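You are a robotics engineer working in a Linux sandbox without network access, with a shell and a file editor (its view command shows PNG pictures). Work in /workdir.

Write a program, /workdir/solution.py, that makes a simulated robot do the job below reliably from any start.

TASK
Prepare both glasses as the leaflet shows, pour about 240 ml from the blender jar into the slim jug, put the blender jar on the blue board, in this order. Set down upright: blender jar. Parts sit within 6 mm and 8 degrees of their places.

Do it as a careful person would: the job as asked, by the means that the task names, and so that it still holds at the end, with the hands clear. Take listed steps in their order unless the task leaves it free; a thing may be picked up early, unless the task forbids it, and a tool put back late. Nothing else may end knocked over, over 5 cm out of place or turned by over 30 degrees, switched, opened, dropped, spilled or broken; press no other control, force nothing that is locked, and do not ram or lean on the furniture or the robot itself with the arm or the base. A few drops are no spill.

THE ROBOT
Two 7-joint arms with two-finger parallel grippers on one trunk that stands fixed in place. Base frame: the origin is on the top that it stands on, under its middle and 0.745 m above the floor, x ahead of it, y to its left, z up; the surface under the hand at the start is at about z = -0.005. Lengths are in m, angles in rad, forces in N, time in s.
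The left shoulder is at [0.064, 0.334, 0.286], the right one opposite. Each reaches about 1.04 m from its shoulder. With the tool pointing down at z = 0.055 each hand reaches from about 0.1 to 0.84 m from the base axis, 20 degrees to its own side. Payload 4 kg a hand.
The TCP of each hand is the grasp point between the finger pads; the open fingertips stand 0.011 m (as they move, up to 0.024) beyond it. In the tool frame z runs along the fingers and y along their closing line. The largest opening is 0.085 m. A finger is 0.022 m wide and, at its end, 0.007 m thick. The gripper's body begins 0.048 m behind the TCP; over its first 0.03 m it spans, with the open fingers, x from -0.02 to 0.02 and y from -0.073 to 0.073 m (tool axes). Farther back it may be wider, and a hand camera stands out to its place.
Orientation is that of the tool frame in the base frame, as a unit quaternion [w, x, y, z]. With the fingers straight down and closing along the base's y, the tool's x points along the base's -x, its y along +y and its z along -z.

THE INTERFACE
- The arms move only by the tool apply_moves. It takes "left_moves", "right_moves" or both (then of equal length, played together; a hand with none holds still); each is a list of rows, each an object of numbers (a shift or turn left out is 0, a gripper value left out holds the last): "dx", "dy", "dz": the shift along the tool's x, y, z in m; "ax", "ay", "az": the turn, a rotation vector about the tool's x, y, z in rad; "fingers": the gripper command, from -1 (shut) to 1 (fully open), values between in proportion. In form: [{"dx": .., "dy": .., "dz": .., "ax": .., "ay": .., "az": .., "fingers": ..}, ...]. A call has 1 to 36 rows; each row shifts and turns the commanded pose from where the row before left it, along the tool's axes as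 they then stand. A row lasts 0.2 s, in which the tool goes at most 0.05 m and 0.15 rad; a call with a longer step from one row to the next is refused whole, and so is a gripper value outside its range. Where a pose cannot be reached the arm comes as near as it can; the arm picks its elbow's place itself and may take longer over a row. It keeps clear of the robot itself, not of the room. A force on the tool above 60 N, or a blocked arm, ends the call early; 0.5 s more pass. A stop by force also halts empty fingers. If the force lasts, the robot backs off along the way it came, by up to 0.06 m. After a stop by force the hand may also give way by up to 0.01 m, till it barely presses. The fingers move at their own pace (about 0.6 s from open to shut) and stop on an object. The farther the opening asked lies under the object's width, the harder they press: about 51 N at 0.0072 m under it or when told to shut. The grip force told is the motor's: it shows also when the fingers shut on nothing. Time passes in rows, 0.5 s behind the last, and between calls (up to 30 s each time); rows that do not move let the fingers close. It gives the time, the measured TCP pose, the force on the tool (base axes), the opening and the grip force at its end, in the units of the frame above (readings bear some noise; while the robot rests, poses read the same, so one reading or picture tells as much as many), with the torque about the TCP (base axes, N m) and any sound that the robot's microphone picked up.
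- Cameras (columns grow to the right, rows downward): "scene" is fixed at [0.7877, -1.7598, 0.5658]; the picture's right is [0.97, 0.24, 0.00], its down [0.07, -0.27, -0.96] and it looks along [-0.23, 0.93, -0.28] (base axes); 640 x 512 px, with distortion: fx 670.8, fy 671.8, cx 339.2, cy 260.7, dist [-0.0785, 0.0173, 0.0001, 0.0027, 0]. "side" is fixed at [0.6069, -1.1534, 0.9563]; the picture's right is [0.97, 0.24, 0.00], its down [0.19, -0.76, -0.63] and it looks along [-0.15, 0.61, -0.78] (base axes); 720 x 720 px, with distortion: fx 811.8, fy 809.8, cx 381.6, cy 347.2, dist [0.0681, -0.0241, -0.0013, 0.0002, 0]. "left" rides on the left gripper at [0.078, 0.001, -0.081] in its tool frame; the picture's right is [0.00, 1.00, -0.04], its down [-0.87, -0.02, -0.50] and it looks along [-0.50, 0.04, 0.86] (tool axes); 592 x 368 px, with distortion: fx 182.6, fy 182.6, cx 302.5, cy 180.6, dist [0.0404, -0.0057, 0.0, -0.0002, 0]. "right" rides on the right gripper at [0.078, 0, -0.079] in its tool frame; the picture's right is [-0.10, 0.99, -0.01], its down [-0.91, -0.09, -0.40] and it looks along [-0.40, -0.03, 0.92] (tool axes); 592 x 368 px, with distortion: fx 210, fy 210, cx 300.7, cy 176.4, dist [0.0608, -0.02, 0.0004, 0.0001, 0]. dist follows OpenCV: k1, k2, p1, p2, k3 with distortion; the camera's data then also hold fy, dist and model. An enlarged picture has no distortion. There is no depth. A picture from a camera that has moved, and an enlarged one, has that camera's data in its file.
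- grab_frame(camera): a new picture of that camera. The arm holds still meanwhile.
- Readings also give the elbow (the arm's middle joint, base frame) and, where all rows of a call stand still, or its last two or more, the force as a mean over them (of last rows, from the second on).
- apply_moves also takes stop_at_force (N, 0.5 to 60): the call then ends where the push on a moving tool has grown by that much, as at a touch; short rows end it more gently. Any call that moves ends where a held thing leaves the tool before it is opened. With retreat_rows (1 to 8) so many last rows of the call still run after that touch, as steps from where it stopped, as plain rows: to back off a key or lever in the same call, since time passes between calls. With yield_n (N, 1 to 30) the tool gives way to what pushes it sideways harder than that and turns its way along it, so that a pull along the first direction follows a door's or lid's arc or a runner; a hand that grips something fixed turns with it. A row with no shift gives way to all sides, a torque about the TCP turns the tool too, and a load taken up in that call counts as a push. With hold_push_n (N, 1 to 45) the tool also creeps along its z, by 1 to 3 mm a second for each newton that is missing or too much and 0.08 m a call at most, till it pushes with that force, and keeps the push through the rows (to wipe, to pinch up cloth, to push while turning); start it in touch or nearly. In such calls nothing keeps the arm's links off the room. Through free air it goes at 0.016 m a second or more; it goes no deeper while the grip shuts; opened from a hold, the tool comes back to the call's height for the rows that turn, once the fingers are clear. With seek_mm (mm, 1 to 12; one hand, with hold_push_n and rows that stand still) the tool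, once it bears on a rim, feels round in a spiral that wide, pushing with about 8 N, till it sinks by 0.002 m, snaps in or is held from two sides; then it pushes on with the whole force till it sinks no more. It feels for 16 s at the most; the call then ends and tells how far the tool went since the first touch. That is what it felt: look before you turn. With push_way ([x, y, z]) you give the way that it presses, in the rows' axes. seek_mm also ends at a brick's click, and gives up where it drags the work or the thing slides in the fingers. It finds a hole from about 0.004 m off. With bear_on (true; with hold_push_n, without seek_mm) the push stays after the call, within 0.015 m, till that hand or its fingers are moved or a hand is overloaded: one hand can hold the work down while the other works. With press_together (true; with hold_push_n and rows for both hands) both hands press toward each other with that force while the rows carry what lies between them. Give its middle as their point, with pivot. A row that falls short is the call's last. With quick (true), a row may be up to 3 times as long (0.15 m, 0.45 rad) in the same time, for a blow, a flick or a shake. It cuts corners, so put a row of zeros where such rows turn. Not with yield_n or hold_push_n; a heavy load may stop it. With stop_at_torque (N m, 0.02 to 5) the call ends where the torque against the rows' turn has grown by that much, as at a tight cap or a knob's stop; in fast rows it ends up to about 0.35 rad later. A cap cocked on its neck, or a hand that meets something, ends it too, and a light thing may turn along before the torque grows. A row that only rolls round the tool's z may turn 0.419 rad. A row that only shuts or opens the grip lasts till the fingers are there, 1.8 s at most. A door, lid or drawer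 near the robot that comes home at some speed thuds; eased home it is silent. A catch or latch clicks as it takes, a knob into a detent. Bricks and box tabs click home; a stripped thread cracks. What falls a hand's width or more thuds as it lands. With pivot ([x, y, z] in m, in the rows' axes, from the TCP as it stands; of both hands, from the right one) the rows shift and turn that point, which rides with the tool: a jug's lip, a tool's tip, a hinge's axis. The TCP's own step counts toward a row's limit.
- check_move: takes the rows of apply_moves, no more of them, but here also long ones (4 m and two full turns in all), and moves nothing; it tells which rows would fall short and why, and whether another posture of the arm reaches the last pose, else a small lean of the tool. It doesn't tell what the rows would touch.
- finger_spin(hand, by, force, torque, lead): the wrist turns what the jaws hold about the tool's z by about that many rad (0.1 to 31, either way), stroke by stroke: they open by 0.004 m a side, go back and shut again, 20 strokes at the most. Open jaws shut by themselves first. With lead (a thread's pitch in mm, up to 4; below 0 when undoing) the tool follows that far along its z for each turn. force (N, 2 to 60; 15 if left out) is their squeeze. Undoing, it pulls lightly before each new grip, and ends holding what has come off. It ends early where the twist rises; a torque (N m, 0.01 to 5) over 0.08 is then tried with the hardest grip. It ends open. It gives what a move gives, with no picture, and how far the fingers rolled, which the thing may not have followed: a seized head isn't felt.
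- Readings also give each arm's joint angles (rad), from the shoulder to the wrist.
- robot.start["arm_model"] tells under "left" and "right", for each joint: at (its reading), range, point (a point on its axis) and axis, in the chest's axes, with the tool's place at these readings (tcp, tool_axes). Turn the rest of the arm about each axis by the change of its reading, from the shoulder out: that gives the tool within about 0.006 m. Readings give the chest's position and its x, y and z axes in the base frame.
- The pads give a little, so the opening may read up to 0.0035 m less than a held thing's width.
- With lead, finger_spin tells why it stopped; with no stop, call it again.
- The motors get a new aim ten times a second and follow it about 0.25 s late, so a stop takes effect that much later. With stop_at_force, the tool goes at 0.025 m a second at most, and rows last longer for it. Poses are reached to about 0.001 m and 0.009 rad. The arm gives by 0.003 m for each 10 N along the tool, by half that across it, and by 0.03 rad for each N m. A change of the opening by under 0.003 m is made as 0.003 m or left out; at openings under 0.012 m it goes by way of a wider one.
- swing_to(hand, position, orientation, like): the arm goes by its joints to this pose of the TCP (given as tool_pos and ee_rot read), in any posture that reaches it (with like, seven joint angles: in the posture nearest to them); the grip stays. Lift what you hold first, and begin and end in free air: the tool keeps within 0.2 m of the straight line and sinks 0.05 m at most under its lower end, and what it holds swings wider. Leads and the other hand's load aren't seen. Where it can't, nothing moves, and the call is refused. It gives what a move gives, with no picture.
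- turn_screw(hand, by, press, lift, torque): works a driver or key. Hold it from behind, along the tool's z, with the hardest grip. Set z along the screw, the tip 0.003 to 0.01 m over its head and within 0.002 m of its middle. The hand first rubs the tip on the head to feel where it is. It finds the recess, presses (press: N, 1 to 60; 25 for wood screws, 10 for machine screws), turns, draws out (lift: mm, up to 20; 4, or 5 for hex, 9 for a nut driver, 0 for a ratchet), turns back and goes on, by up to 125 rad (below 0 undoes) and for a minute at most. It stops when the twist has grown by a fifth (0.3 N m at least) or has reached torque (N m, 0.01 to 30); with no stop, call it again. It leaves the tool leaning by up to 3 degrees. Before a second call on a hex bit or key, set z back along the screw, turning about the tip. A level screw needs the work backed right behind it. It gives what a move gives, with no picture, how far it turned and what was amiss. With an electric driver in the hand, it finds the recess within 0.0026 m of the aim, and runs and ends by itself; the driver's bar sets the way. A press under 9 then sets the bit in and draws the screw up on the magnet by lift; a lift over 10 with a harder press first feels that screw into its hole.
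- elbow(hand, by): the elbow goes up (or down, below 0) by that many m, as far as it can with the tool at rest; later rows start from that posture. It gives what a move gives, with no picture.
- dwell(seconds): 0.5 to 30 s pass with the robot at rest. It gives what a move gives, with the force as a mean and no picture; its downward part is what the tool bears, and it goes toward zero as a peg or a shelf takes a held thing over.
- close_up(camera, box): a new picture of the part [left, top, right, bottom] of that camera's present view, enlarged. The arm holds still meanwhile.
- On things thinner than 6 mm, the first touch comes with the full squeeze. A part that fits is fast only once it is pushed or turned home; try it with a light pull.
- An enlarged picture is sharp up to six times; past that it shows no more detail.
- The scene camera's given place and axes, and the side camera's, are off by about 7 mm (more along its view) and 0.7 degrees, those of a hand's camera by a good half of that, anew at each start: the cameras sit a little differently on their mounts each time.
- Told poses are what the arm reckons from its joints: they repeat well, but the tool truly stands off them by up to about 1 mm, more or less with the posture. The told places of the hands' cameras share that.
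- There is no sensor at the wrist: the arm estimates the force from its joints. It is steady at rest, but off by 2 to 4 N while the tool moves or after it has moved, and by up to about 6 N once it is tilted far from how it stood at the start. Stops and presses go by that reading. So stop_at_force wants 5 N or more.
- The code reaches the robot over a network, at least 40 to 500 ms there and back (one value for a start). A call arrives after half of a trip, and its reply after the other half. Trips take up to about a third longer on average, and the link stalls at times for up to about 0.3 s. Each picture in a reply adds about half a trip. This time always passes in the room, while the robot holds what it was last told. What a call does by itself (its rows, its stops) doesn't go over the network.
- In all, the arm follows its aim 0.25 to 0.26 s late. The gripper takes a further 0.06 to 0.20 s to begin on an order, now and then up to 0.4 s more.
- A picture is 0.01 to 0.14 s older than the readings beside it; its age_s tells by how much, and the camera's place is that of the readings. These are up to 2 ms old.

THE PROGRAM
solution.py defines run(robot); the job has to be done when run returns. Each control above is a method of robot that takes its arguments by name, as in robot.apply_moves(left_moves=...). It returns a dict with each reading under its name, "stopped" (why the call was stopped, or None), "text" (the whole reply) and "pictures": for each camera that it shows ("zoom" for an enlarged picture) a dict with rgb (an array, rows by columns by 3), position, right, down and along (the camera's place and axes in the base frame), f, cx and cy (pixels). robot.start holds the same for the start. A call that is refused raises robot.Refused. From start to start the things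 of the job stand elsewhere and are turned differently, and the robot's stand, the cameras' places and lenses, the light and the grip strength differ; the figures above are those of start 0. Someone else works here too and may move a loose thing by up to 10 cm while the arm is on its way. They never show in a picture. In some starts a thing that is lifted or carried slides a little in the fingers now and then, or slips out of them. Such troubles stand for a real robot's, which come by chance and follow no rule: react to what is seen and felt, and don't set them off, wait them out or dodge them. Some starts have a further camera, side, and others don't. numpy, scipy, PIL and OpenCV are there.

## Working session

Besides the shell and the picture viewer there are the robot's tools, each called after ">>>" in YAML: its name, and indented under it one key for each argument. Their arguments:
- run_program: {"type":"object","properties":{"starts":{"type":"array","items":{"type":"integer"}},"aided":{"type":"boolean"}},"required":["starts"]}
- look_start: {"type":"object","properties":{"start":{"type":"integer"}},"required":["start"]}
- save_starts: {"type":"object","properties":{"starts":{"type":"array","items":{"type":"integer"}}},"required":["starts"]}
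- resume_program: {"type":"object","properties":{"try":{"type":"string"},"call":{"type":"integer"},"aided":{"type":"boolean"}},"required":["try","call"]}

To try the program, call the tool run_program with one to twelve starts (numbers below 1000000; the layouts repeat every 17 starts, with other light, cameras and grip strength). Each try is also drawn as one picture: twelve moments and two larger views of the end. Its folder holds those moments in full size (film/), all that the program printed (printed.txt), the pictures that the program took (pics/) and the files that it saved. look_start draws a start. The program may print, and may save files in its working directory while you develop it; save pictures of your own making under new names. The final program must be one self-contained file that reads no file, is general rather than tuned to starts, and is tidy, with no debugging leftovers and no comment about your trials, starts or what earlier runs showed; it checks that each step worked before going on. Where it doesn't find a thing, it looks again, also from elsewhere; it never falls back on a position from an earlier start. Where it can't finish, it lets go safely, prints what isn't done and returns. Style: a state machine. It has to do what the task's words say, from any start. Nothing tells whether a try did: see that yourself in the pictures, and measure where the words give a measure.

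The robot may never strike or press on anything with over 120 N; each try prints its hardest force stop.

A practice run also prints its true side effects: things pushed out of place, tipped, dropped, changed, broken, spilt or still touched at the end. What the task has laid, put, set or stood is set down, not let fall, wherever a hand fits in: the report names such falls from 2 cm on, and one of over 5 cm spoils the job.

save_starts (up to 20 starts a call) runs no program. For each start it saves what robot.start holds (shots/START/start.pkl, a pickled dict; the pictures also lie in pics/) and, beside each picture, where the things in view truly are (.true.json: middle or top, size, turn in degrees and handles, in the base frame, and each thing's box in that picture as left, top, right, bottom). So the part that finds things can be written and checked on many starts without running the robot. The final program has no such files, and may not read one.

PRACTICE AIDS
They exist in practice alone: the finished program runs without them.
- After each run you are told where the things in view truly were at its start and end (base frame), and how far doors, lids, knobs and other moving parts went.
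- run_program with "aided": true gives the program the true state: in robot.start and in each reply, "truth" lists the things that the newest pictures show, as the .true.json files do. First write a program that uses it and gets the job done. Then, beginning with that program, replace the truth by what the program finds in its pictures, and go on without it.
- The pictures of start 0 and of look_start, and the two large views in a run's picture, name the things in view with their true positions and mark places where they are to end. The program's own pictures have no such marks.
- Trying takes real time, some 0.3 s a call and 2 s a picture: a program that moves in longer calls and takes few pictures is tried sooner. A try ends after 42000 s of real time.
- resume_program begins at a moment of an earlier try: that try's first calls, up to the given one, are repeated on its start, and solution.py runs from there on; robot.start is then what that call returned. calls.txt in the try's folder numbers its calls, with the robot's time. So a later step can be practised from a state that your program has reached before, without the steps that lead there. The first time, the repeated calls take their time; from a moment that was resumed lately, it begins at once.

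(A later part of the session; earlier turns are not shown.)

```bash
cd /workdir && cat src/a_geom.py src/b_arm.py
```

```text
"""Prepare two glasses as the leaflet shows, pour 240 ml into the slim jug, park the blender jar.

The right arm does the job and finds everything with its own camera. The work is a state
machine (class Job): each state does one step, checks it and names the state that follows.
Lengths are in m and angles in rad; heights of things are taken from the board's top.
"""
from collections import Counter, namedtuple
from contextlib import suppress
from copy import copy
from itertools import combinations, product

import cv2
import numpy as np
from scipy.ndimage import map_coordinates
from scipy.optimize import least_squares
from scipy.spatial.transform import Rotation

rad = np.radians
UP = np.array([0.0, 0.0, 1.0])
FINGERS_DOWN = np.diag([-1.0, 1.0, -1.0])
Pose = namedtuple("Pose", "p R")
Match = namedtuple("Match", "pose score")
STILL = Pose(np.zeros(3), np.eye(3))


class Trouble(Exception):
    """A step did not go as it should."""


# ---------------------------------------------------------------- geometry

def wrap(angle, period=2 * np.pi):
    return (angle + period / 2) % period - period / 2


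def unit(v):
    return v / np.linalg.norm(v, axis=-1, keepdims=True)


def toward(angle):
    """The level unit vector(s) with this bearing."""
    return np.stack([np.cos(angle), np.sin(angle), np.zeros_like(angle, float)], axis=-1)


def bearing(v):
    return np.arctan2(v[..., 1], v[..., 0])


def apart(a, b):
    """The distance seen from above."""
    return np.linalg.norm((a - b)[..., :2], axis=-1)


def at_height(p, z):
    return np.array([p[0], p[1], z])


def turn(vector):
    return Rotation.from_rotvec(vector).as_matrix()


def turn_vector(R):
    return Rotation.from_matrix(R).as_rotvec()


def yawed(angle):
    c, s = np.cos(angle), np.sin(angle)
    return np.array([[c, -s, 0], [s, c, 0], [0, 0, 1]])


def pitched(angle):
    return turn([0, angle, 0])


def shifted(pose, by):
    return Pose(pose.p + by, pose.R)


def backed(pose, by):
    """The pose drawn back along the fingers."""
    return shifted(pose, -by * pose.R[:, 2])


def chain(a, b):
    return Pose(a.p + a.R @ b.p, a.R @ b.R)


def inverse(a):
    return Pose(-a.R.T @ a.p, a.R.T)


def spun(pose, angle):
    """The pose turned about the vertical through it."""
    return Pose(pose.p, yawed(angle) @ pose.R)


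def levelled(pose):
    return Pose(pose.p, yawed(bearing(pose.R[:, 0])))


def placed_at(pose, rows):
    """Rows that begin with x, y, z in the pose's frame, brought into the outer frame."""
    rows = np.asarray(rows, float)
    return np.column_stack([pose.p + rows[:, :3] @ pose.R.T, rows[:, 3:]])


def lean_and_heading(R):
    """Split a tool orientation into a lean (a level rotation vector) and a turn about the vertical."""
    axis = np.cross(-UP, R[:, 2])
    lean = axis * np.arctan2(np.linalg.norm(axis), -R[2, 2]) / max(np.linalg.norm(axis), 1e-9)
    return lean, bearing(-(turn(-lean) @ R)[:, 0])


# ---------------------------------------------------------------- the arm

WIDEST = 0.085


def fingertip(width):
    """How far the fingertips stand beyond the TCP at this opening."""
    return np.sqrt(0.0575 ** 2 - (width / 2 - 0.0057) ** 2) - 0.033


def hand_balls(width):
    """Balls (x, y, z, radius) in the tool frame that cover the fingers, gripper, camera and wrist."""
    end, half = fingertip(width), width / 2
    balls = [(0, 0, -0.1, 0.04), (0, 0, -0.13, 0.042), (0.085, 0, -0.092, 0.022), (0.055, 0, -0.11, 0.015),
             (-0.045, 0, -0.105, 0.025), (0.055, 0.025, -0.155, 0.028), (0.055, -0.025, -0.155, 0.028)]
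    balls += [(0, 0, -z, 0.05) for z in (0.17, 0.22, 0.27, 0.31)]
    for side in (-1, 1):
        balls += [(x, side * (half + 0.0065), end - z, 0.0065) for x in (-0.005, 0.005) for z in (0.005, 0.017, 0.03)]
        balls += [(0, side * (half + 0.016), end - 0.052, 0.018), (0, side * (half / 2 + 0.038), -0.052, 0.018),
                  (0, side * 0.056, -0.078, 0.019)]
    return np.array(balls)


def tool_pose(reply, hand):
    w, x, y, z = reply[f"{hand}_ee_rot"]
    return Pose(np.array(reply[f"{hand}_tool_pos"]), Rotation.from_quat([x, y, z, w]).as_matrix())


def rows_along(poses):
    steps = [chain(inverse(before), after) for before, after in zip(poses, poses[1:])]
    return [dict(zip(("dx", "dy", "dz", "ax", "ay", "az"), map(float, [*p, *turn_vector(R)]))) for p, R in steps]


class Arm:
    """The right arm: absolute poses on top of the robot's relative rows."""

    def __init__(self, robot):
        self.robot = robot
        model = robot.start["arm_model"]["right"]
        joints = np.array(model["point"])
        self.shoulder = np.array([*joints[0, :2], joints[1, 2]]) + robot.start["chest position"]
        self.upper = np.linalg.norm(joints[3] - joints[1])
        self.fore = np.linalg.norm(joints[5] - joints[3])
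        self.hand = np.linalg.norm(model["tcp"] - joints[5])
        self.read(robot.start)
        self.aim = self.pose

    def read(self, reply):
        self.pose, self.left_hand = tool_pose(reply, "right"), tool_pose(reply, "left")
        self.width = reply["right_gripper_width"]
        self.squeeze = reply["right_grip_force"]
        self.force = np.array(reply["right_ft_force"])
        self.elbow = np.array(reply["right_elbow"])

    def wrist(self, pose):
        return pose.p - self.hand * pose.R[:, 2] - self.shoulder

    def ease(self, poses):
        """How far (in rad, roughly) the joints stay from their ends with the elbow up; below 0: out of reach."""
        def angle(a, b):
            return np.arccos(np.clip(np.sum(a * b, 1), -1, 1))

        wrist, R = np.array([self.wrist(pose) for pose in poses]), np.array([pose.R for pose in poses])
        span = np.linalg.norm(wrist, axis=1, keepdims=True)
        bend = (span ** 2 - self.upper ** 2 - self.fore ** 2) / (2 * self.upper * self.fore)
        if np.abs(bend).max() >= 1:
            return 0.7 - np.abs(bend).max()
        elbow = np.arccos(bend)
        hinge = unit(np.cross(UP, wrist))
        dip = np.arctan2(self.upper * np.sin(elbow), self.fore + self.upper * bend)
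        forearm = (np.cos(dip) * wrist + np.sin(dip) * np.cross(hinge, wrist)) / span
        knuckle = unit(np.cross(forearm, R[:, :, 2]))
        nod, twist, roll = angle(forearm, R[:, :, 2]), angle(hinge, knuckle), angle(knuckle, -R[:, :, 1])
        return min(map(np.min, (elbow - 0.3, 2.45 - elbow, nod - 0.25, 1.96 - nod, 1.6 - twist, 2.85 - roll,
                                5 * (np.hypot(wrist[:, 0], wrist[:, 1]) - 0.17))))

    def home_heading(self, p):
        """The heading at this place that has the last joint in the middle of its range."""
        return bearing(p - self.shoulder) + np.pi

    def way(self, start, goal, step=0.04, swing=0.14):
        """Poses from start to goal, turning the way round that the last joint allows."""
        ends = []
        for pose in (start, goal):
            lean, heading = lean_and_heading(pose.R)
            home = bearing(self.wrist(pose)) + np.pi
            ends.append((lean, home + wrap(heading - home)))
        (lean0, heading0), (lean1, heading1) = ends
        if abs(wrap(heading1 - heading0)) < 0.3 and apart(start.p, goal.p) < 0.08:
            heading1 = heading0 + wrap(heading1 - heading0)
        angle = abs(heading1 - heading0) + np.linalg.norm(lean1 - lean0)
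        count = int(np.ceil(max(np.linalg.norm(goal.p - start.p) / step, angle / swing, 1)))
        return [Pose(start.p + t * (goal.p - start.p),
                     turn(lean0 + t * (lean1 - lean0)) @ yawed(heading0 + t * (heading1 - heading0)) @ FINGERS_DOWN)
                for t in np.arange(1, count + 1) / count]

    def follow(self, poses, width=None, rest=0, **options):
        """One row for each pose. Returns why the robot stopped early, or None."""
        poses = list(poses) + [poses[-1]] * rest
        for first in range(0, len(poses), 36):
            part = [self.aim] + poses[first:first + 36]
            rows = rows_along(part)
            if width is not None:
                rows[0]["fingers"] = float(np.clip(2 * width / WIDEST - 1, -1, 1))
            reply = self.robot.apply_moves(right_moves=rows, **options)
            self.read(reply)
            self.aim = part[-1]
            if reply["stopped"]:
                on_line = "row's line" in reply["stopped"]
                self.aim = self.nearest_on(part) if on_line else self.pose
                return reply["stopped"]
            miss = chain(inverse(self.aim), self.pose)
            if np.linalg.norm(miss.p) > 0.012 or np.linalg.norm(turn_vector(miss.R)) > 0.08:
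                self.aim = self.pose
                with suppress(self.robot.Refused):
                    self.swing(self.pose)
                return "the arm fell short"
        return None

    def settle(self):
        """Stops blur where the commanded pose is. At rest in free air it lies near the measured one."""
        miss = chain(inverse(self.aim), self.pose)
        self.aim = chain(self.aim, Pose(miss.p / 2, turn(turn_vector(miss.R) / 2)))

    def nearest_on(self, poses):
        """The pose on this path that is nearest to the measured one."""
        found = []
        for a, b in zip(poses, poses[1:]):
            line = b.p - a.p
            t = np.clip((self.pose.p - a.p) @ line / max(line @ line, 1e-12), 0, 1)
            found.append(Pose(a.p + t * line, a.R @ turn(t * turn_vector(a.R.T @ b.R))))
        return min(found, key=lambda pose: np.linalg.norm(pose.p - self.pose.p))

    def move(self, *goals, width=None, rest=0, step=0.04, swing=0.14):
        """Go through free air by way of these poses."""
        poses = [self.aim]
        for goal in goals:
            poses += self.way(poses[-1], goal, step, swing)
        stopped = self.follow(poses[1:], width, rest)
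        if stopped:
            raise Trouble(stopped)

    def feel(self, goal, force, step=0.005):
        """Creep toward the goal till something pushes back. Returns how far short of it that was."""
        stopped = self.follow(self.way(self.aim, goal, step), stop_at_force=force)
        if stopped and "as much as was asked" not in stopped:
            raise Trouble(stopped)
        return np.linalg.norm(goal.p - self.aim.p)

    def jaws(self, width):
        self.follow([self.aim], width)
        return self.width

    def draw_in_left(self):
        """Draw the idle left hand in toward its shoulder."""
        start, shoulder = self.left_hand, self.shoulder * (1, -1, 1)
        way = (apart(shoulder, start.p) - 0.3) * toward(bearing(shoulder - start.p))
        reply = self.robot.apply_moves(left_moves=rows_along([shifted(start, t * way) for t in np.linspace(0, 1, 13)]))
        self.read(reply)
        if reply["stopped"]:
            raise Trouble(reply["stopped"])

    def raise_elbow(self):
        """Long turns let the elbow wander sideways; put it back on top."""
        if abs((self.elbow - self.shoulder) @ unit(np.cross(UP, self.wrist(self.pose)))) > 0.08:
            self.swing(self.aim)
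            self.follow([self.aim], rest=2)

    def swing(self, pose):
        """Go by the joints to this pose, with the elbow up."""
        x, y, z, w = map(float, Rotation.from_matrix(pose.R).as_quat())
        reach = float(bearing(self.wrist(pose)))
        roll = float(wrap(lean_and_heading(pose.R)[1] - reach - np.pi))
        reply = self.robot.swing_to(hand="right", position=[float(v) for v in pose.p], orientation=[w, x, y, z],
                                    like=[reach, 0.3, 0.0, 1.5, 0.0, 1.3, roll])
        self.read(reply)
        self.aim = self.pose if reply["stopped"] else pose
```

```bash
cd /workdir && cat src/g_plan.py src/h_bench.py
```

```text
# ---------------------------------------------------------------- grips and ways

def pinch(spot, width, lean, roll=0, swivel=0):
    """The tool's pose on a thing with the fingertips at this spot; the angles are in degrees."""
    R = yawed(rad(swivel)) @ pitched(rad(lean)) @ yawed(rad(roll)) @ FINGERS_DOWN
    return backed(Pose(np.array(spot, float), R), fingertip(width))


# On the jar's handle, with the fingertips' corners against the jar's wall, which keeps it from sagging.
POURING_HOLD = pinch((0.0485, 0, 0.0715), 0.013, 30)
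TURNING_HOLDS = [backed(pinch((0.071, 0, 0.099), 0.013, lean, roll), -0.02)
                 for roll, leans in ((0, range(0, 61, 10)), (180, range(-30, 31, 10))) for lean in leans]
ROCKING_HOLD = pinch((0, 0, 0.051), 0.072, -20)
# On a fallen lime wheel's edges, leaning so far back that the hand clears the glass once the wheel is stood up.
RIGHTING_HOLD = pinch((0, -0.0075, 0.0067), 0.044, 57, swivel=90)
STOOD_UP = Pose(np.zeros(3), turn([np.pi / 2, 0, 0]))
ICE_RELEASE = Pose(np.array([0.003, -0.0005, 0.035]), pitched(rad(4)))

# The openings to come with, to ask for, to expect and to leave with; lead: the length of the straight way in and out.
Grip = namedtuple("Grip", "open ask width release lead holds")
GRIPS = {
    SAUCER: Grip(0.014, 0.0, 0.004, 0.013, 0.035, [pinch((0.0412, 0, 0.0075), 0.004, 37, roll) for roll in (-90, 90)]),
    GLASS: Grip(WIDEST, 0.064, 0.072, WIDEST, 0.04, [pinch((0, 0, 0.045), 0.072, lean) for lean in (-15, 0, 15)]),
    ICE: Grip(0.044, 0.026, 0.033, 0.038, 0.06, [pinch((-0.0015, 0, -0.005), 0.033, -4, roll) for roll in (0, 180)]),
    LIME: Grip(0.025, 0.003, 0.006, 0.02, 0.042,
               [backed(pinch((0, 0, 0), 0.006, lean), 0.0085) for lean in range(-30, 31, 5)]),
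    FALLEN: Grip(0.054, 0.039, 0.044, 0.05, 0.042,
                 [pinch((0, 0, -0.002), 0.044, 0, roll, swivel) for roll in (0, 180) for swivel in range(-60, 61, 15)]),
    JAR: Grip(0.028, 0.0, 0.013, 0.026, 0.04, TURNING_HOLDS)}
Plan = namedtuple("Plan", "strain choice")


def shortlist(plans, count):
    return sorted(plans, key=lambda plan: plan.strain)[:count]


def easiest(plans):
    return shortlist(plans, 1)[0]


class Space:
    """Rates poses and ways by how near they come to things and to the joints' ends. A strain of 1 is too near."""

    def __init__(self, arm, board, things):
        self.arm, self.board = arm, board
        self.posts = np.vstack([np.zeros((0, 5))] + [placed_at(pose, kind.posts) for kind, pose in things])

    def crowding(self, balls, spare=None):
        """The strain from the posts, except those round the point `spare`, and from the leaflet behind the board."""
        posts = self.posts if spare is None else self.posts[apart(self.posts[:, :3], spare) > self.posts[:, 3]]
        out = np.stack([apart(balls[:, None, :3], posts[:, :3]) - posts[:, 3], balls[:, None, 2] - posts[:, 2]])
        _, y, z, radius = placed_at(inverse(self.board), balls).T
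        leaflet = np.maximum(BOARD_HALF[1] + 0.005 + 0.4 * z - y, z - 0.27)
        gaps = np.column_stack([np.linalg.norm(np.maximum(out, 0), axis=0) + np.minimum(out.max(0), 0), leaflet])
        return np.exp(-(gaps - radius[:, None]).min(0) / 0.006).sum()

    def strain(self, poses, balls, spare=None):
        reach = np.exp(-self.arm.ease(poses) / 0.15)
        return reach + self.crowding(np.vstack([placed_at(pose, balls) for pose in poses]), spare)

    def grasp(self, kind, pose, hold):
        grip, tool = GRIPS[kind], chain(pose, hold)
        return self.strain([tool, backed(tool, grip.lead), shifted(tool, 0.03 * UP)], hand_balls(grip.open), pose.p)

    def route(self, kind, hold, start, goal, lifted=True):
        """The tool poses that carry the thing level and low from above start to above goal, or else slide it there."""
        grip = GRIPS[kind]
        balls = np.vstack([hand_balls(grip.width), placed_at(inverse(hold), skin(kind))])
        line, spin = goal.p - start.p, bearing((goal.R @ start.R.T)[:, 0])
        arcs = product(np.arange(0, 0.13, 0.025), (0.2, 1.0), (0.0, -0.1, 0.1)) if lifted else [(0.0, 0.0, 0.0)]
        plans = []
        for angle, (rise, slope, bow) in product((spin, spin - np.copysign(2 * np.pi, spin)), arcs):
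            t = np.linspace(0, 1, int(max(abs(angle) / 0.25, (np.linalg.norm(line) + 2 * abs(bow)) / 0.025, 10)) + 2)
            points = start.p + np.outer(t, line) + np.outer(np.sin(np.pi * t), bow * toward(bearing(line) + np.pi / 2))
            points[:, 2] = np.minimum(start.p[2] + slope * t, goal.p[2] + slope * (1 - t))
            points[:, 2] = np.minimum(points[:, 2], max(start.p[2], goal.p[2]) + rise) + lifted * grip.lead
            poses = [chain(Pose(point, yawed(part * angle) @ start.R), hold) for part, point in zip(t, points)]
            plans.append(Plan(self.strain(poses, balls) + rise + 1.5 * abs(bow) + 0.02 * abs(angle), poses))
        return easiest(plans)

    def transfer(self, kind, source, goal):
        """The hold, and the look-alike poses of source and goal, that make the part easiest to move."""
        plans = []
        for hold in GRIPS[kind].holds:
            ends = [shortlist((Plan(self.grasp(kind, spun(end, angle), hold), spun(end, angle))
                               for angle in look_alike_turns(kind)), 2) for end in (source, goal)]
            lean = 1 + hold.R[2, 2]
            plans += [Plan(a.strain + b.strain + lean, (hold, a.choice, b.choice)) for a, b in product(*ends)]
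        return easiest(Plan(strain + self.route(kind, *move).strain, move) for strain, move in shortlist(plans, 6))

    def holding_jar(self, jars, spare=None):
        """The strain of holding the jar in these poses."""
        return (self.crowding(np.vstack([placed_at(jar, skin(JAR)) for jar in jars]), spare)
                + self.strain([chain(jar, POURING_HOLD) for jar in jars], hand_balls(GRIPS[JAR].width)))

    def pour(self, jug):
        """The easiest way to pour into the jug."""
        def best(pours, tilts):
            return min(pours, key=lambda pour: (
                self.holding_jar([pouring(pour, tilt) for tilt in rad(tilts)], jug.p) + 3 * (pour.rise - pour.back)
                + 0.2 * abs(pour.skew) + 0.15 * (abs(pour.orbit) + abs(pour.twist))))

        flowing, coming = (20, 30, 45, 60, 78), (0, 4, 8, 12, 16, 20)
        rough = best((Pour(jug, *rad(angles)) for angles in product(range(0, 360, 8), (-30, 0, 30))), flowing)
        fine = best((Pour(jug, rough.side + rad(side), rough.skew + rad(skew))
                     for side, skew in product(range(-6, 7, 2), range(-10, 11, 5))), flowing)
        ways = product(rad([-20, -10, 0, 10, 20]), rad(np.arange(-60, 61, 15)), (0.075, 0.045), (0.0, 0.025, 0.05))
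        return best((Pour(jug, fine.side, fine.skew, *way) for way in ways if abs(fine.skew + way[1]) < 1.5), coming)

    def free_place(self, kind, start, hold, lifted=True, next_hold=None):
        """A free place near the thing, well inside the board, where this hold can leave it and the next can take it."""
        def own_strain(pose):
            return self.grasp(kind, pose, hold) + self.crowding(placed_at(pose, skin(kind))) + apart(pose.p, start.p)

        spots = [spot + kind.rest * UP for spot in grid(self.board, BOARD_HALF[0], 0.025).reshape(-1, 3)
                 if inside(self.board, spot, 0.06) and np.all(apart(self.posts[:, :3], spot) - self.posts[:, 3] > 0.055)]
        if not spots:
            raise Trouble(f"there is no free place for the {kind.name} on the board")
        poses = [Pose(spot, yawed(angle)) for spot in sorted(spots, key=lambda spot: apart(spot, start.p))[:25]
                 for angle in rad(np.arange(0, 360, 20))]
        plans = shortlist((Plan(own_strain(pose), pose) for pose in poses), 200)
        if next_hold:
            plans = [Plan(strain + 2 * self.grasp(kind, pose, next_hold), pose) for strain, pose in plans]
        return easiest(Plan(strain + self.route(kind, hold, start, pose, lifted).strain, pose)
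                       for strain, pose in shortlist(plans, 12))

    def turning(self, kind, start, next_hold, lifted):
        """A hold, and a place to bring the thing to with it, so that the next hold can be reached."""
        holds = shortlist((Plan(self.grasp(kind, start, hold), hold) for hold in GRIPS[kind].holds), 3)
        places = [self.free_place(kind, start, hold, lifted, next_hold) for _, hold in holds]
        return easiest(Plan(a.strain + b.strain, (a.choice, b.choice)) for a, b in zip(holds, places)).choice


def inside(board, point, margin):
    return np.all(np.abs((point - board.p) @ board.R)[:2] < np.array(BOARD_HALF) - margin)


# ---------------------------------------------------------------- the bench

# The camera's places over the board (x, y, height), each with the hand's swivel and tilt in degrees.
VIEWPOINTS = [((0.0, 0.0, 0.4), -17, 17), ((-0.17, 0.0, 0.34), -110, 25), ((0.12, -0.1, 0.32), -105, 0),
              ((0.03, -0.14, 0.33), -60, 42), ((0.2, 0.02, 0.33), -30, 40), ((0.12, 0.04, 0.34), 65, 15),
              ((-0.1, -0.08, 0.32), 90, 45), ((-0.03, -0.03, 0.31), 25, -5)]
CRUISE, LOOK_HEIGHT = 0.19, 0.29


class Bench:
    """Keeps track of where the things are, and looks for them."""

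    def __init__(self, arm, eye, board):
        self.arm, self.eye, self.board = arm, eye, board
        self.stand = None
        self.loose = {}
        self.placed = set()
        self.surveys = 0

    def things(self):
        loose = [(kind, pose) for kind, poses in self.loose.items() for pose in poses[:self.missing(kind)]]
        return loose + [(kind, self.place_of(kind, side)) for kind, side in self.placed]

    def place_of(self, kind, side):
        return chain(self.stand, on_stand(kind, side))

    def missing(self, kind):
        return kind.count - sum((kind, side) in self.placed for side in (0, 1))

    def space(self):
        return Space(self.arm, self.board, self.things())

    def cruising(self, pose):
        return shifted(pose, max(self.board.p[2] + CRUISE - pose.p[2], 0) * UP)

    def go(self, pose, width=None):
        """Bring the hand to this pose, over the tops of the things."""
        arm, start, goal = self.arm, self.cruising(self.arm.aim), self.cruising(pose)
        middle = self.eye.stance(self.board.p + (LOOK_HEIGHT + 0.01) * UP, 0, 0)
        straight = arm.ease(arm.way(start, goal)) > min(arm.ease([start, goal]), 0.1) - 0.15
        arm.move(start, *([] if straight else [middle]), goal, pose, width=width, rest=3)
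        arm.settle()

    def look_from(self, point, target):
        """Bring the camera to the point, so that it has the target in sight and clear of the fingers."""
        space, plans = self.space(), []
        for swivel, tilt in product(range(-90, 91, 30), range(4, 45, 8)):
            pose = self.eye.stance(point, swivel, tilt)
            right, down, _ = unit(target - point) @ chain(pose, self.eye.place).R
            askance = 0.1 * right ** 2 + 0.6 * (down + 0.06) ** 2
            plans.append(Plan(space.strain([pose], hand_balls(WIDEST)) + 0.0005 * abs(swivel) + askance, pose))
        self.go(easiest(plans).choice, WIDEST)
        self.arm.raise_elbow()

    def look_at(self, kind, guess, aside=0.0):
        """A close picture from above the guess, and the thing's pose in it (None if it isn't there)."""
        self.look_from(at_height(guess.p + aside, self.board.p[2] + LOOK_HEIGHT), guess.p)
        view = self.eye.picture_of(kind, guess, 0.022)
        pose, score = fit(kind, view, guess, 0.02)
        if kind is STAND and score > kind.sure:
            pose = self.note_stand(pose)
        return view, pose if score > kind.sure else None

    def note_stand(self, pose):
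        self.stand = pose if pose.R[:, 0] @ self.board.R[:, 0] > 0 else spun(pose, np.pi)
        self.loose[STAND] = [self.stand]
        return self.stand

    def raise_board(self, by):
        self.board, self.stand = shifted(self.board, by * UP), shifted(self.stand, by * UP)
        self.loose = {kind: [shifted(pose, by * UP) for pose in poses] for kind, poses in self.loose.items()}

    def survey(self):
        """Picture the board from all round, each time from other places, and note the likely places of all things."""
        views, aside = [], 0.025 * min(self.surveys, 1) * toward(2.4 * self.surveys)
        for place, swivel, tilt in VIEWPOINTS:
            self.go(self.eye.stance(self.board.p + self.board.R @ place + aside, swivel, tilt), WIDEST)
            views.append(self.eye.picture())
        self.surveys += 1
        if self.eye.mount is STILL:
            self.eye.mount = camera_mount(views, self.board)
            for view in views:
                view.pose = chain(view.told, self.eye.mount)
        outline = fixed({0.0: [oblong(*BOARD_HALF)]})
        self.board = scan(outline, views, self.board, 0.1, 0.003, rad(np.arange(-6, 6.1, 0.5)))[0].pose
        self.loose = {}
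        self.note_stand(scan(STAND.shape, views, self.board, 0.4, 0.002, telling_turns(STAND, rad(4)))[0].pose)
        if self.surveys == 1:
            rise, _ = sweep(lambda z: scan(STAND.shape, views, shifted(self.stand, z * UP), 0.008, 0.001)[0].score,
                            np.arange(-0.021, 0.022, 0.003))
            self.raise_board(rise)
        for kind in (JAR, SAUCER, DISH, GLASS, JUG, FALLEN, LIME, ICE):
            self.loose[kind] = self.likely_places(kind, views)[:self.missing(kind) + 2 * (self.surveys > 1)]

    def likely_places(self, kind, views):
        frame = shifted(self.board, kind.rest * UP)
        if kind in (LIME, FALLEN):
            matches = green_spots(views, frame, 16)
        else:
            matches = scan(kind.shape, views, frame, 0.42, 0.002, telling_turns(kind, rad(15)), 16)
        matches.sort(key=lambda match: -match.score * (1 if inside(self.board, match.pose.p, 0) else 0.2))
        taken = [pose.p for other, pose in self.things() if other not in (STAND, DISH)]
        places = [pose for pose, _ in matches if all(apart(pose.p, point) > 0.03 for point in taken)]
        if kind is ICE:
            in_dish = placed_at(self.loose[DISH][0], DISH.posts)
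            return [Pose(at_height(point, frame.p[2]), frame.R) for point in in_dish] + places
        if kind is FALLEN:
            return [pose if inside(self.board, pose.p, 0) else shifted(pose, -BOARD_THICKNESS * UP) for pose in places]
        return places

    def confirm(self, kind):
        """The exact pose of a loose thing of this kind at one of its likely places, the nearer first; or None."""
        places, count = self.loose[kind], self.missing(kind)
        places[:count] = sorted(places[:count], key=lambda pose: apart(pose.p, self.arm.shoulder))
        while places:
            _, pose = self.look_at(kind, places[0])
            if pose and apart(pose.p, places[0].p) > 0.012:
                _, pose = self.look_at(kind, pose)
            if pose and all(apart(pose.p, self.place_of(*part).p) > 0.025 for part in self.placed):
                places[0] = pose
                return pose
            del places[0]
        return None

    def locate(self, kind):
        """The same, with new surveys if it is at none of them."""
        for attempt in range(3):
            if attempt:
                self.survey()
            pose = self.confirm(kind)
            if pose:
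                return pose
        raise Trouble(f"no {kind.name} is found")

    def juice(self, kind):
        """How high the juice stands in the jar or jug, from slanting looks into it; None if its edge stays faint."""
        pose, sights = self.locate(kind), []
        for angle in rad([-40, -170, -75, -140]):
            self.look_from(pose.p + self.board.R @ toward(angle) * 0.075 + 0.31 * UP, pose.p + 0.1 * UP)
            view = self.eye.picture_of(kind, pose, 0.008)
            sights.append((view, fit(kind, view, pose, 0.006).pose))
            if len(sights) > 1:
                level, score = juice_level(BORES[kind], sights)
                if score > 1.3 - 0.15 * len(sights):
                    return level
        return None
```

```bash
cd /workdir && cat src/i_job.py src/j_run.py
```

```text
# ---------------------------------------------------------------- the job

Load = namedtuple("Load", "kind hold source")
MOST_TROUBLES, MOST_POURS = 10, 4
# The misfit that is let pass at the first look at a placed part, at the second and so on.
LEEWAYS = (0.55, 0.65, 0.7, 0.75, 0.8, 0.9, np.inf)


def misfit(kind, pose, goal):
    """How much of the allowed 6 mm and 8 degrees the part uses up."""
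    askew = abs(wrap(bearing((goal.R.T @ pose.R)[:, 0]), kind.period)) if kind.period else 0.0
    return max(apart(pose.p, goal.p) / 0.006, askew / rad(8))


class Job:
    """The state machine. A state is a method that returns the next state; a Trouble leads to `recover`."""

    def __init__(self, robot):
        self.robot = robot
        self.arm = Arm(robot)
        self.eye = Eye(robot, self.arm)
        self.bench = self.goal = self.load = self.pour_plan = self.jar_level = None
        # The ice comes a second time, as a check: setting the lime wheels may make it slide.
        self.steps = [(kind, side) for kind in (SAUCER, GLASS, ICE, LIME, ICE) for side in (0, 1)]
        self.tries = Counter()
        self.misplaced = set()
        self.height_known = self.parked = False
        self.first_ml = self.poured_ml = self.jug_ml = 0.0

    def run(self):
        state, remedies = self.make_room, [self.report, self.give_up] + [self.recover] * MOST_TROUBLES
        while state:
            try:
                state = state()
            except Exception as trouble:
                print(f"{state.__name__}: {trouble}")
                state = remedies.pop()

    # ------------------------------------------------------------ states: getting ready

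    def make_room(self):
        """Take the left hand out of the right arm's way."""
        self.arm.draw_in_left()
        return self.survey

    def survey(self):
        """Find the board and all that is on it."""
        views = [View(self.robot.grab_frame(camera="scene")["pictures"]["scene"]), self.eye.picture()]
        self.bench = Bench(self.arm, self.eye, blue_board(views))
        self.arm.swing(self.overhead())
        self.bench.survey()
        return self.touch

    def touch(self):
        """Check the height that the pictures give by feeling for the stand."""
        stand = self.bench.locate(STAND)
        seat = self.bench.place_of(SAUCER, 1).p
        tool = Pose(seat + fingertip(0) * UP, yawed(self.arm.home_heading(seat)) @ FINGERS_DOWN)
        self.bench.go(backed(tool, 0.015), 0.0)
        self.arm.feel(backed(tool, -0.008), 5, 0.0015)
        error = self.arm.pose.p[2] - tool.p[2]
        self.arm.move(backed(tool, 0.02))
        if abs(error) > 0.005 or misfit(STAND, self.bench.locate(STAND), stand) > 1:
            raise Trouble("the stand is not felt where it is seen")
        self.bench.raise_board(0.7 * error)
        self.height_known = True
        return self.inspect

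    # ------------------------------------------------------------ states: the glasses

    def inspect(self):
        """Look at the place of the part whose turn it is, and choose what to do about it."""
        if not self.steps:
            return self.gauge
        bench, step = self.bench, self.steps[0]
        kind, side = step
        if step not in bench.placed:
            self.look_at_seat(kind, side)
            return self.fetch
        for aside in (0.0, 0.03 * bench.place_of(*step).R[:, 0]):
            view = self.look_at_seat(kind, side, aside)
            pose, score = fit(kind, view, self.goal, 0.018)
            if score > kind.sure:
                break
        else:
            bench.placed.remove(step)
            raise Trouble(f"the {kind.name} has not stayed in its place")
        leeway = LEEWAYS[min(self.tries[step], len(LEEWAYS) - 1)]
        self.tries[step] += 1
        if misfit(kind, pose, bench.place_of(*step)) > leeway + 0.15:
            bench.locate(STAND)
        off_bearer, off_stand = misfit(kind, pose, self.goal), misfit(kind, pose, bench.place_of(*step))
        if off_bearer > leeway or off_stand > leeway + 0.15:
            if kind is ICE or kind is LIME and off_bearer < misfit(GLASS, self.goal, bench.place_of(*step)):
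                return self.rock
            bench.placed.remove(step)
            return self.take_part(pose)
        self.misplaced = self.misplaced | {step} if max(off_bearer, off_stand) > 1 else self.misplaced - {step}
        del self.steps[0]
        return self.inspect

    def fetch(self):
        """Find the next part and pick it up."""
        kind, _ = self.steps[0]
        if kind is LIME and self.bench.confirm(FALLEN):
            return self.take_fallen
        self.bench.locate(kind)
        return self.take_part(self.bench.loose[kind].pop(0))

    def place(self):
        """Carry the part to its place and leave it there."""
        self.carry(self.goal)
        if self.load.kind is LIME:
            self.slot_in(self.goal)
        else:
            self.lower(self.goal)
        self.bench.placed.add(self.steps[0])
        self.release()
        return self.inspect

    def take_fallen(self):
        """Take a fallen lime wheel by its edges. If the hold for righting it can't be reached, turn it first."""
        lime, space = self.bench.loose[FALLEN].pop(0), self.bench.space()
        if space.grasp(FALLEN, lime, RIGHTING_HOLD) < 0.3 * (1 + self.tries[FALLEN]):
            self.grasp(FALLEN, RIGHTING_HOLD, lime)
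            return self.right_fallen
        hold, place = space.turning(FALLEN, lime, RIGHTING_HOLD, lifted=True)
        self.grasp(FALLEN, hold, lime)
        self.tries[FALLEN] += 1
        self.set_down(place)
        return self.fetch

    def right_fallen(self):
        """Stand the lime wheel up in the air and set it on the glass."""
        space = self.bench.space()
        goals = [chain(spun(self.goal, angle), STOOD_UP) for angle in look_alike_turns(LIME)]
        goal = easiest(Plan(space.grasp(FALLEN, goal, RIGHTING_HOLD), goal) for goal in goals).choice
        self.bench.go(chain(shifted(goal, GRIPS[FALLEN].lead * UP), RIGHTING_HOLD))
        self.check_grip()
        self.slot_in(goal)
        self.bench.placed.add(self.steps[0])
        self.release()
        return self.inspect

    def rock(self):
        """Lift the glass a little, tip it in short nudges till the ice has slid to the middle, and centre it anew."""
        bench, arm, (_, side) = self.bench, self.arm, self.steps[0]
        self.look_at_seat(ICE, side)
        glass, space = shifted(self.goal, -ICE.rest * UP), bench.space()
        glass = easiest(Plan(space.grasp(GLASS, spun(glass, angle), ROCKING_HOLD), spun(glass, angle))
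                        for angle in look_alike_turns(GLASS)).choice
        self.grasp(GLASS, ROCKING_HOLD, glass)
        glass, tip, nudge = shifted(glass, 0.008 * UP), rad(2.4), None
        arm.move(chain(glass, ROCKING_HOLD), step=0.003, rest=2)
        middle = Pose(glass.p + ICE.rest * UP, self.goal.R)
        for _ in range(20):
            ice, score = fit(ICE, self.eye.picture_of(ICE, middle, 0.018), middle, 0.016)
            askew, wanted = bearing((middle.R.T @ ice.R)[:, 0]), middle.p - ice.p
            if score < ICE.sure or misfit(ICE, ice, middle) < 0.4:
                break
            if abs(askew) > rad(3.2):
                glass, nudge = spun(glass, -np.clip(askew, -0.2, 0.2)), None
                arm.move(chain(glass, ROCKING_HOLD), swing=0.03, rest=2)
                continue
            if nudge is not None:
                slid = (nudge - wanted) @ unit(nudge)
                tip = min(tip + rad(np.interp(slid, [0.0004, 0.0015, 0.003, 0.006], [0.4, 0.05, 0.0, -0.3])), rad(6))
            nudge, tilt = wanted, turn(np.cross(UP, unit(wanted)) * tip)
            tipped = Pose(middle.p + tilt @ (glass.p - middle.p), tilt @ glass.R)
            arm.move(chain(tipped, ROCKING_HOLD), chain(glass, ROCKING_HOLD), rest=1)
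        glass = Pose(bench.place_of(GLASS, side).p, glass.R)
        arm.move(chain(shifted(glass, 0.008 * UP), ROCKING_HOLD), step=0.001)
        self.lower(glass)
        self.release()
        if (LIME, side) in bench.placed:
            self.steps[:1] = (LIME, side), (ICE, side)
        return self.inspect

    # ------------------------------------------------------------ states: the juice

    def gauge(self):
        """Measure what has left the jar and what the jug holds, and see whether the jar stands on the board."""
        bench = self.bench
        self.jar_level = bench.juice(JAR)
        self.parked = inside(bench.board, bench.loose[JAR][0].p, JAR_RADIUS)
        if self.jar_level is None:
            raise Trouble("the juice in the blender jar is not made out")
        if not self.tries["pour"]:
            self.first_ml = millilitres(BORES[JAR], self.jar_level)
        self.poured_ml = self.first_ml - millilitres(BORES[JAR], self.jar_level)
        if self.poured_ml > CLOSE_ENOUGH_ML:
            level = bench.juice(JUG)
            self.jug_ml = millilitres(BORES[JUG], level) if level else self.poured_ml
            self.poured_ml = max(self.poured_ml, self.jug_ml)
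        return self.take_jar if self.more_to_pour() or not self.parked else self.withdraw

    def take_jar(self):
        """Take the jar by its handle. If the hold for pouring can't be reached, turn the jar first."""
        bench = self.bench
        jug, jar = bench.locate(JUG), bench.locate(JAR)
        bench.loose[JAR], self.parked = [], False
        space = bench.space()
        if space.grasp(JAR, jar, POURING_HOLD) < 0.3 * (1 + self.tries[JAR]):
            self.pour_plan = space.pour(jug)
            self.grasp(JAR, POURING_HOLD, jar)
            return self.lift_jar
        hold, self.goal = space.turning(JAR, jar, POURING_HOLD, lifted=False)
        self.grasp(JAR, hold, jar)
        return self.turn_jar

    def turn_jar(self):
        """Slide the full jar round on the board; a plain pinch would not keep it level in the air."""
        _, hold, jar = self.load
        self.tries[JAR] += 1
        self.arm.move(*self.bench.space().route(JAR, hold, jar, self.goal, lifted=False).choice, step=0.008, swing=0.09)
        self.bench.loose[JAR] = [self.goal]
        self.release()
        return self.take_jar

    def lift_jar(self):
        """Lift the jar a little, and see that the fingers hold it well."""
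        self.arm.move(shifted(self.arm.aim, GRIPS[JAR].lead * UP), step=0.008, rest=3)
        self.check_jar()
        return self.aim_jar if self.more_to_pour() else self.park

    def aim_jar(self):
        """Carry the jar to the jug, and see how it now sits in the fingers and whether the jug is still there."""
        self.carry(shifted(pouring(self.pour_plan, 0.0), -GRIPS[JAR].lead * UP))
        view = self.check_jar()
        if not jug_shows(view, self.pour_plan.jug, self.held()):
            raise Trouble("the slim jug is not where it was")
        return self.pour

    def pour(self):
        """Tilt the jar over the jug as far as the lacking juice asks, and right it again."""
        def tools(tilts):
            return [chain(pouring(self.pour_plan, tilt), self.load.hold) for tilt in tilts]

        tilts = pour_tilts(millilitres(BORES[JAR], self.jar_level), WANTED_ML - self.poured_ml)
        self.arm.move(*tools([*np.arange(0, tilts[0] - rad(1), rad(2)), tilts[0]]), step=0.01, swing=0.07)
        self.tries["pour"] += 1
        self.arm.follow(tools(tilts[1:]), rest=4)
        self.arm.move(*tools(np.arange(0, np.arccos(self.held().R[2, 2]), rad(4))[::-1]), step=0.025)
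        return self.park

    def park(self):
        """Stand the jar on the board."""
        self.set_down(self.bench.space().free_place(JAR, self.held(), self.load.hold).choice)
        return self.gauge

    # ------------------------------------------------------------ states: ending

    def recover(self):
        """Put back what is held, and go on from a fresh look."""
        if self.load:
            if self.holding() and abs(self.held().p[2] - self.load.source.p[2]) > 0.003:
                self.carry(self.load.source)
                self.lower(self.load.source, leeway=0.05)
            self.release()
        if self.bench:
            self.arm.move(self.bench.cruising(self.arm.aim))
            self.arm.swing(self.overhead())
        if not self.height_known:
            return self.survey
        self.bench.survey()
        return self.inspect

    def give_up(self):
        """Lower what is still held till it is borne, and let go of it."""
        if self.load:
            self.arm.feel(shifted(self.arm.aim, (self.bench.board.p[2] - self.held().p[2]) * UP), 8)
            self.release()
        return self.withdraw

    def withdraw(self):
        """Take the hand clear of the things."""
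        if self.bench:
            self.bench.go(self.overhead(), WIDEST)
        return self.report

    def report(self):
        """Tell what is not done."""
        parts = dict.fromkeys([*self.misplaced, *self.steps])
        undone = [f"the {('left', 'right')[side]} {kind.name} is not in its place" for kind, side in parts]
        if abs(self.jug_ml - WANTED_ML) > CLOSE_ENOUGH_ML:
            undone.append(f"the jug is seen to hold {self.jug_ml:.0f} ml instead of {WANTED_ML}")
        if self.poured_ml - self.jug_ml > CLOSE_ENOUGH_ML:
            undone.append("more juice has left the jar than has reached the jug")
        if not self.parked:
            undone.append("the blender jar is not seen to stand on the board")
        print("Not done: " + "; ".join(undone) if undone else f"Done; the jug holds about {self.jug_ml:.0f} ml.")

    # ------------------------------------------------------------ handling

    def overhead(self):
        place, swivel, tilt = VIEWPOINTS[0]
        return self.eye.stance(self.bench.board.p + place, swivel, tilt)

    def more_to_pour(self):
        return min(WANTED_ML, self.first_ml) - self.poured_ml > CLOSE_ENOUGH_ML and self.tries["pour"] < MOST_POURS

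    def look_at_seat(self, kind, side, aside=0.0):
        """Look at what bears this part and take the part's goal from it. Returns the picture."""
        bench, bearer = self.bench, {SAUCER: STAND, GLASS: SAUCER}.get(kind, GLASS)
        expected = bench.stand if bearer is STAND else bench.place_of(bearer, side)
        view, pose = bench.look_at(bearer, expected, aside)
        if pose is None:
            if bearer is not STAND:
                self.steps.insert(0, (bearer, side))
            raise Trouble(f"the {bearer.name} is not where it was")
        self.goal = shifted(bench.place_of(kind, side), 0.0 if bearer is STAND else pose.p - expected.p)
        return view

    def take_part(self, source):
        kind, _ = self.steps[0]
        goal = chain(self.goal, ICE_RELEASE) if kind is ICE else self.goal
        hold, source, self.goal = self.bench.space().transfer(kind, source, goal).choice
        self.grasp(kind, hold, source)
        return self.place

    def held(self):
        """The pose of the load."""
        return chain(self.arm.aim, inverse(self.load.hold))

    def holding(self):
        grip = GRIPS[self.load.kind]
        return abs(self.arm.width - grip.width) < (grip.width - grip.ask) / 2 + 0.0005

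    def check_grip(self):
        if not self.holding():
            raise Trouble(f"the {self.load.kind.name} has slipped out")

    def check_jar(self):
        """Measure how the jar sits in the fingers; a long slide needs a surer match. Returns the picture."""
        view = self.eye.picture(mask_fingers=False)
        guess = levelled(chain(self.arm.pose, inverse(self.load.hold)))
        jar, score = jar_in_hand(view, guess, self.jar_level)
        slid = np.linalg.norm(jar.p - guess.p + JAR_HEIGHT * (jar.R[:, 2] - UP))
        if score < 0.15 + 7 * slid or slid > 0.014:
            raise Trouble("the blender jar does not sit in the fingers as it should")
        self.load = self.load._replace(hold=chain(inverse(jar), self.arm.pose))
        return view

    def grasp(self, kind, hold, pose):
        """Go to the thing, make sure that it has not been moved meanwhile, and close the fingers on it."""
        arm, grip, tool = self.arm, GRIPS[kind], chain(pose, hold)
        ready = backed(tool, grip.lead + 0.01)
        self.bench.go(ready, grip.open)
        seen, score = fit(kind, self.eye.picture_of(kind, pose), pose, 0.004)
        if score < kind.sure or misfit(kind, seen, pose) > 1:
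            _, seen = self.bench.look_at(kind, pose)
            if seen is None or misfit(kind, seen, pose) > 0.6:
                raise Trouble(f"the {kind.name} is not where it was")
            self.bench.go(ready, grip.open)
        short = arm.feel(tool, 8)
        if short > 0.0005:
            arm.move(backed(arm.aim, 0.002))
        self.load = Load(kind, hold, pose)
        if short < 0.005:
            arm.jaws(grip.ask)
        if not self.holding():
            self.release()
            raise Trouble(f"the {kind.name} is not in the fingers")

    def carry(self, goal):
        """Bring the load, level, to just above the goal."""
        kind, hold, source = self.load
        start, step, swing = levelled(self.held()), 0.03, 0.14
        if kind is JAR:
            lifted = np.clip(start.p[2] - source.p[2], 0, GRIPS[JAR].lead)
            start, step, swing = shifted(start, -lifted * UP), 0.01, 0.07
        route = self.bench.space().route(kind, hold, start, goal).choice
        self.arm.move(route[0], step=0.008, swing=swing)
        self.arm.move(*route[1:], chain(shifted(goal, GRIPS[kind].lead * UP), hold), step=step, swing=swing, rest=1)
        self.check_grip()

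    def lower(self, goal, leeway=0.028):
        """Lower the load till it is borne; the jar so firmly that it stands flat."""
        force = 16 if self.load.kind is JAR else 6
        if self.arm.feel(shifted(chain(goal, self.load.hold), -0.003 * UP), force, 0.002) > leeway:
            raise Trouble(f"something is in the way of the {self.load.kind.name}")

    def set_down(self, place):
        self.carry(place)
        self.lower(place)
        self.bench.loose[self.load.kind] = [place]
        self.release()

    def slot_in(self, goal):
        """Feel along the lime wheel for its cut, and push that down over the rim."""
        for aside in (0.0, 0.0025, -0.0025, 0.005, -0.005, 0.0075, -0.0075):
            tool = chain(shifted(goal, aside * goal.R[:, 0] - 0.001 * UP), self.load.hold)
            self.arm.move(Pose(at_height(tool.p, self.arm.aim.p[2]), tool.R))
            if self.arm.feel(tool, 5, 0.0015) < 0.016:
                return
            self.arm.move(shifted(self.arm.aim, 0.006 * UP))
        raise Trouble("the lime wheel does not go over the rim")

    def release(self):
        """Open the fingers and draw them out; from the ice narrowed again, to pass the glass's rim."""
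        kind, self.load = self.load.kind, None
        grip = GRIPS[kind]
        self.arm.jaws(grip.release)
        if kind is ICE and self.steps[0] in self.bench.placed:
            self.arm.jaws(grip.ask)
        self.arm.move(backed(self.arm.aim, grip.lead + 0.01), step=0.012)


def run(robot):
    Job(robot).run()
```

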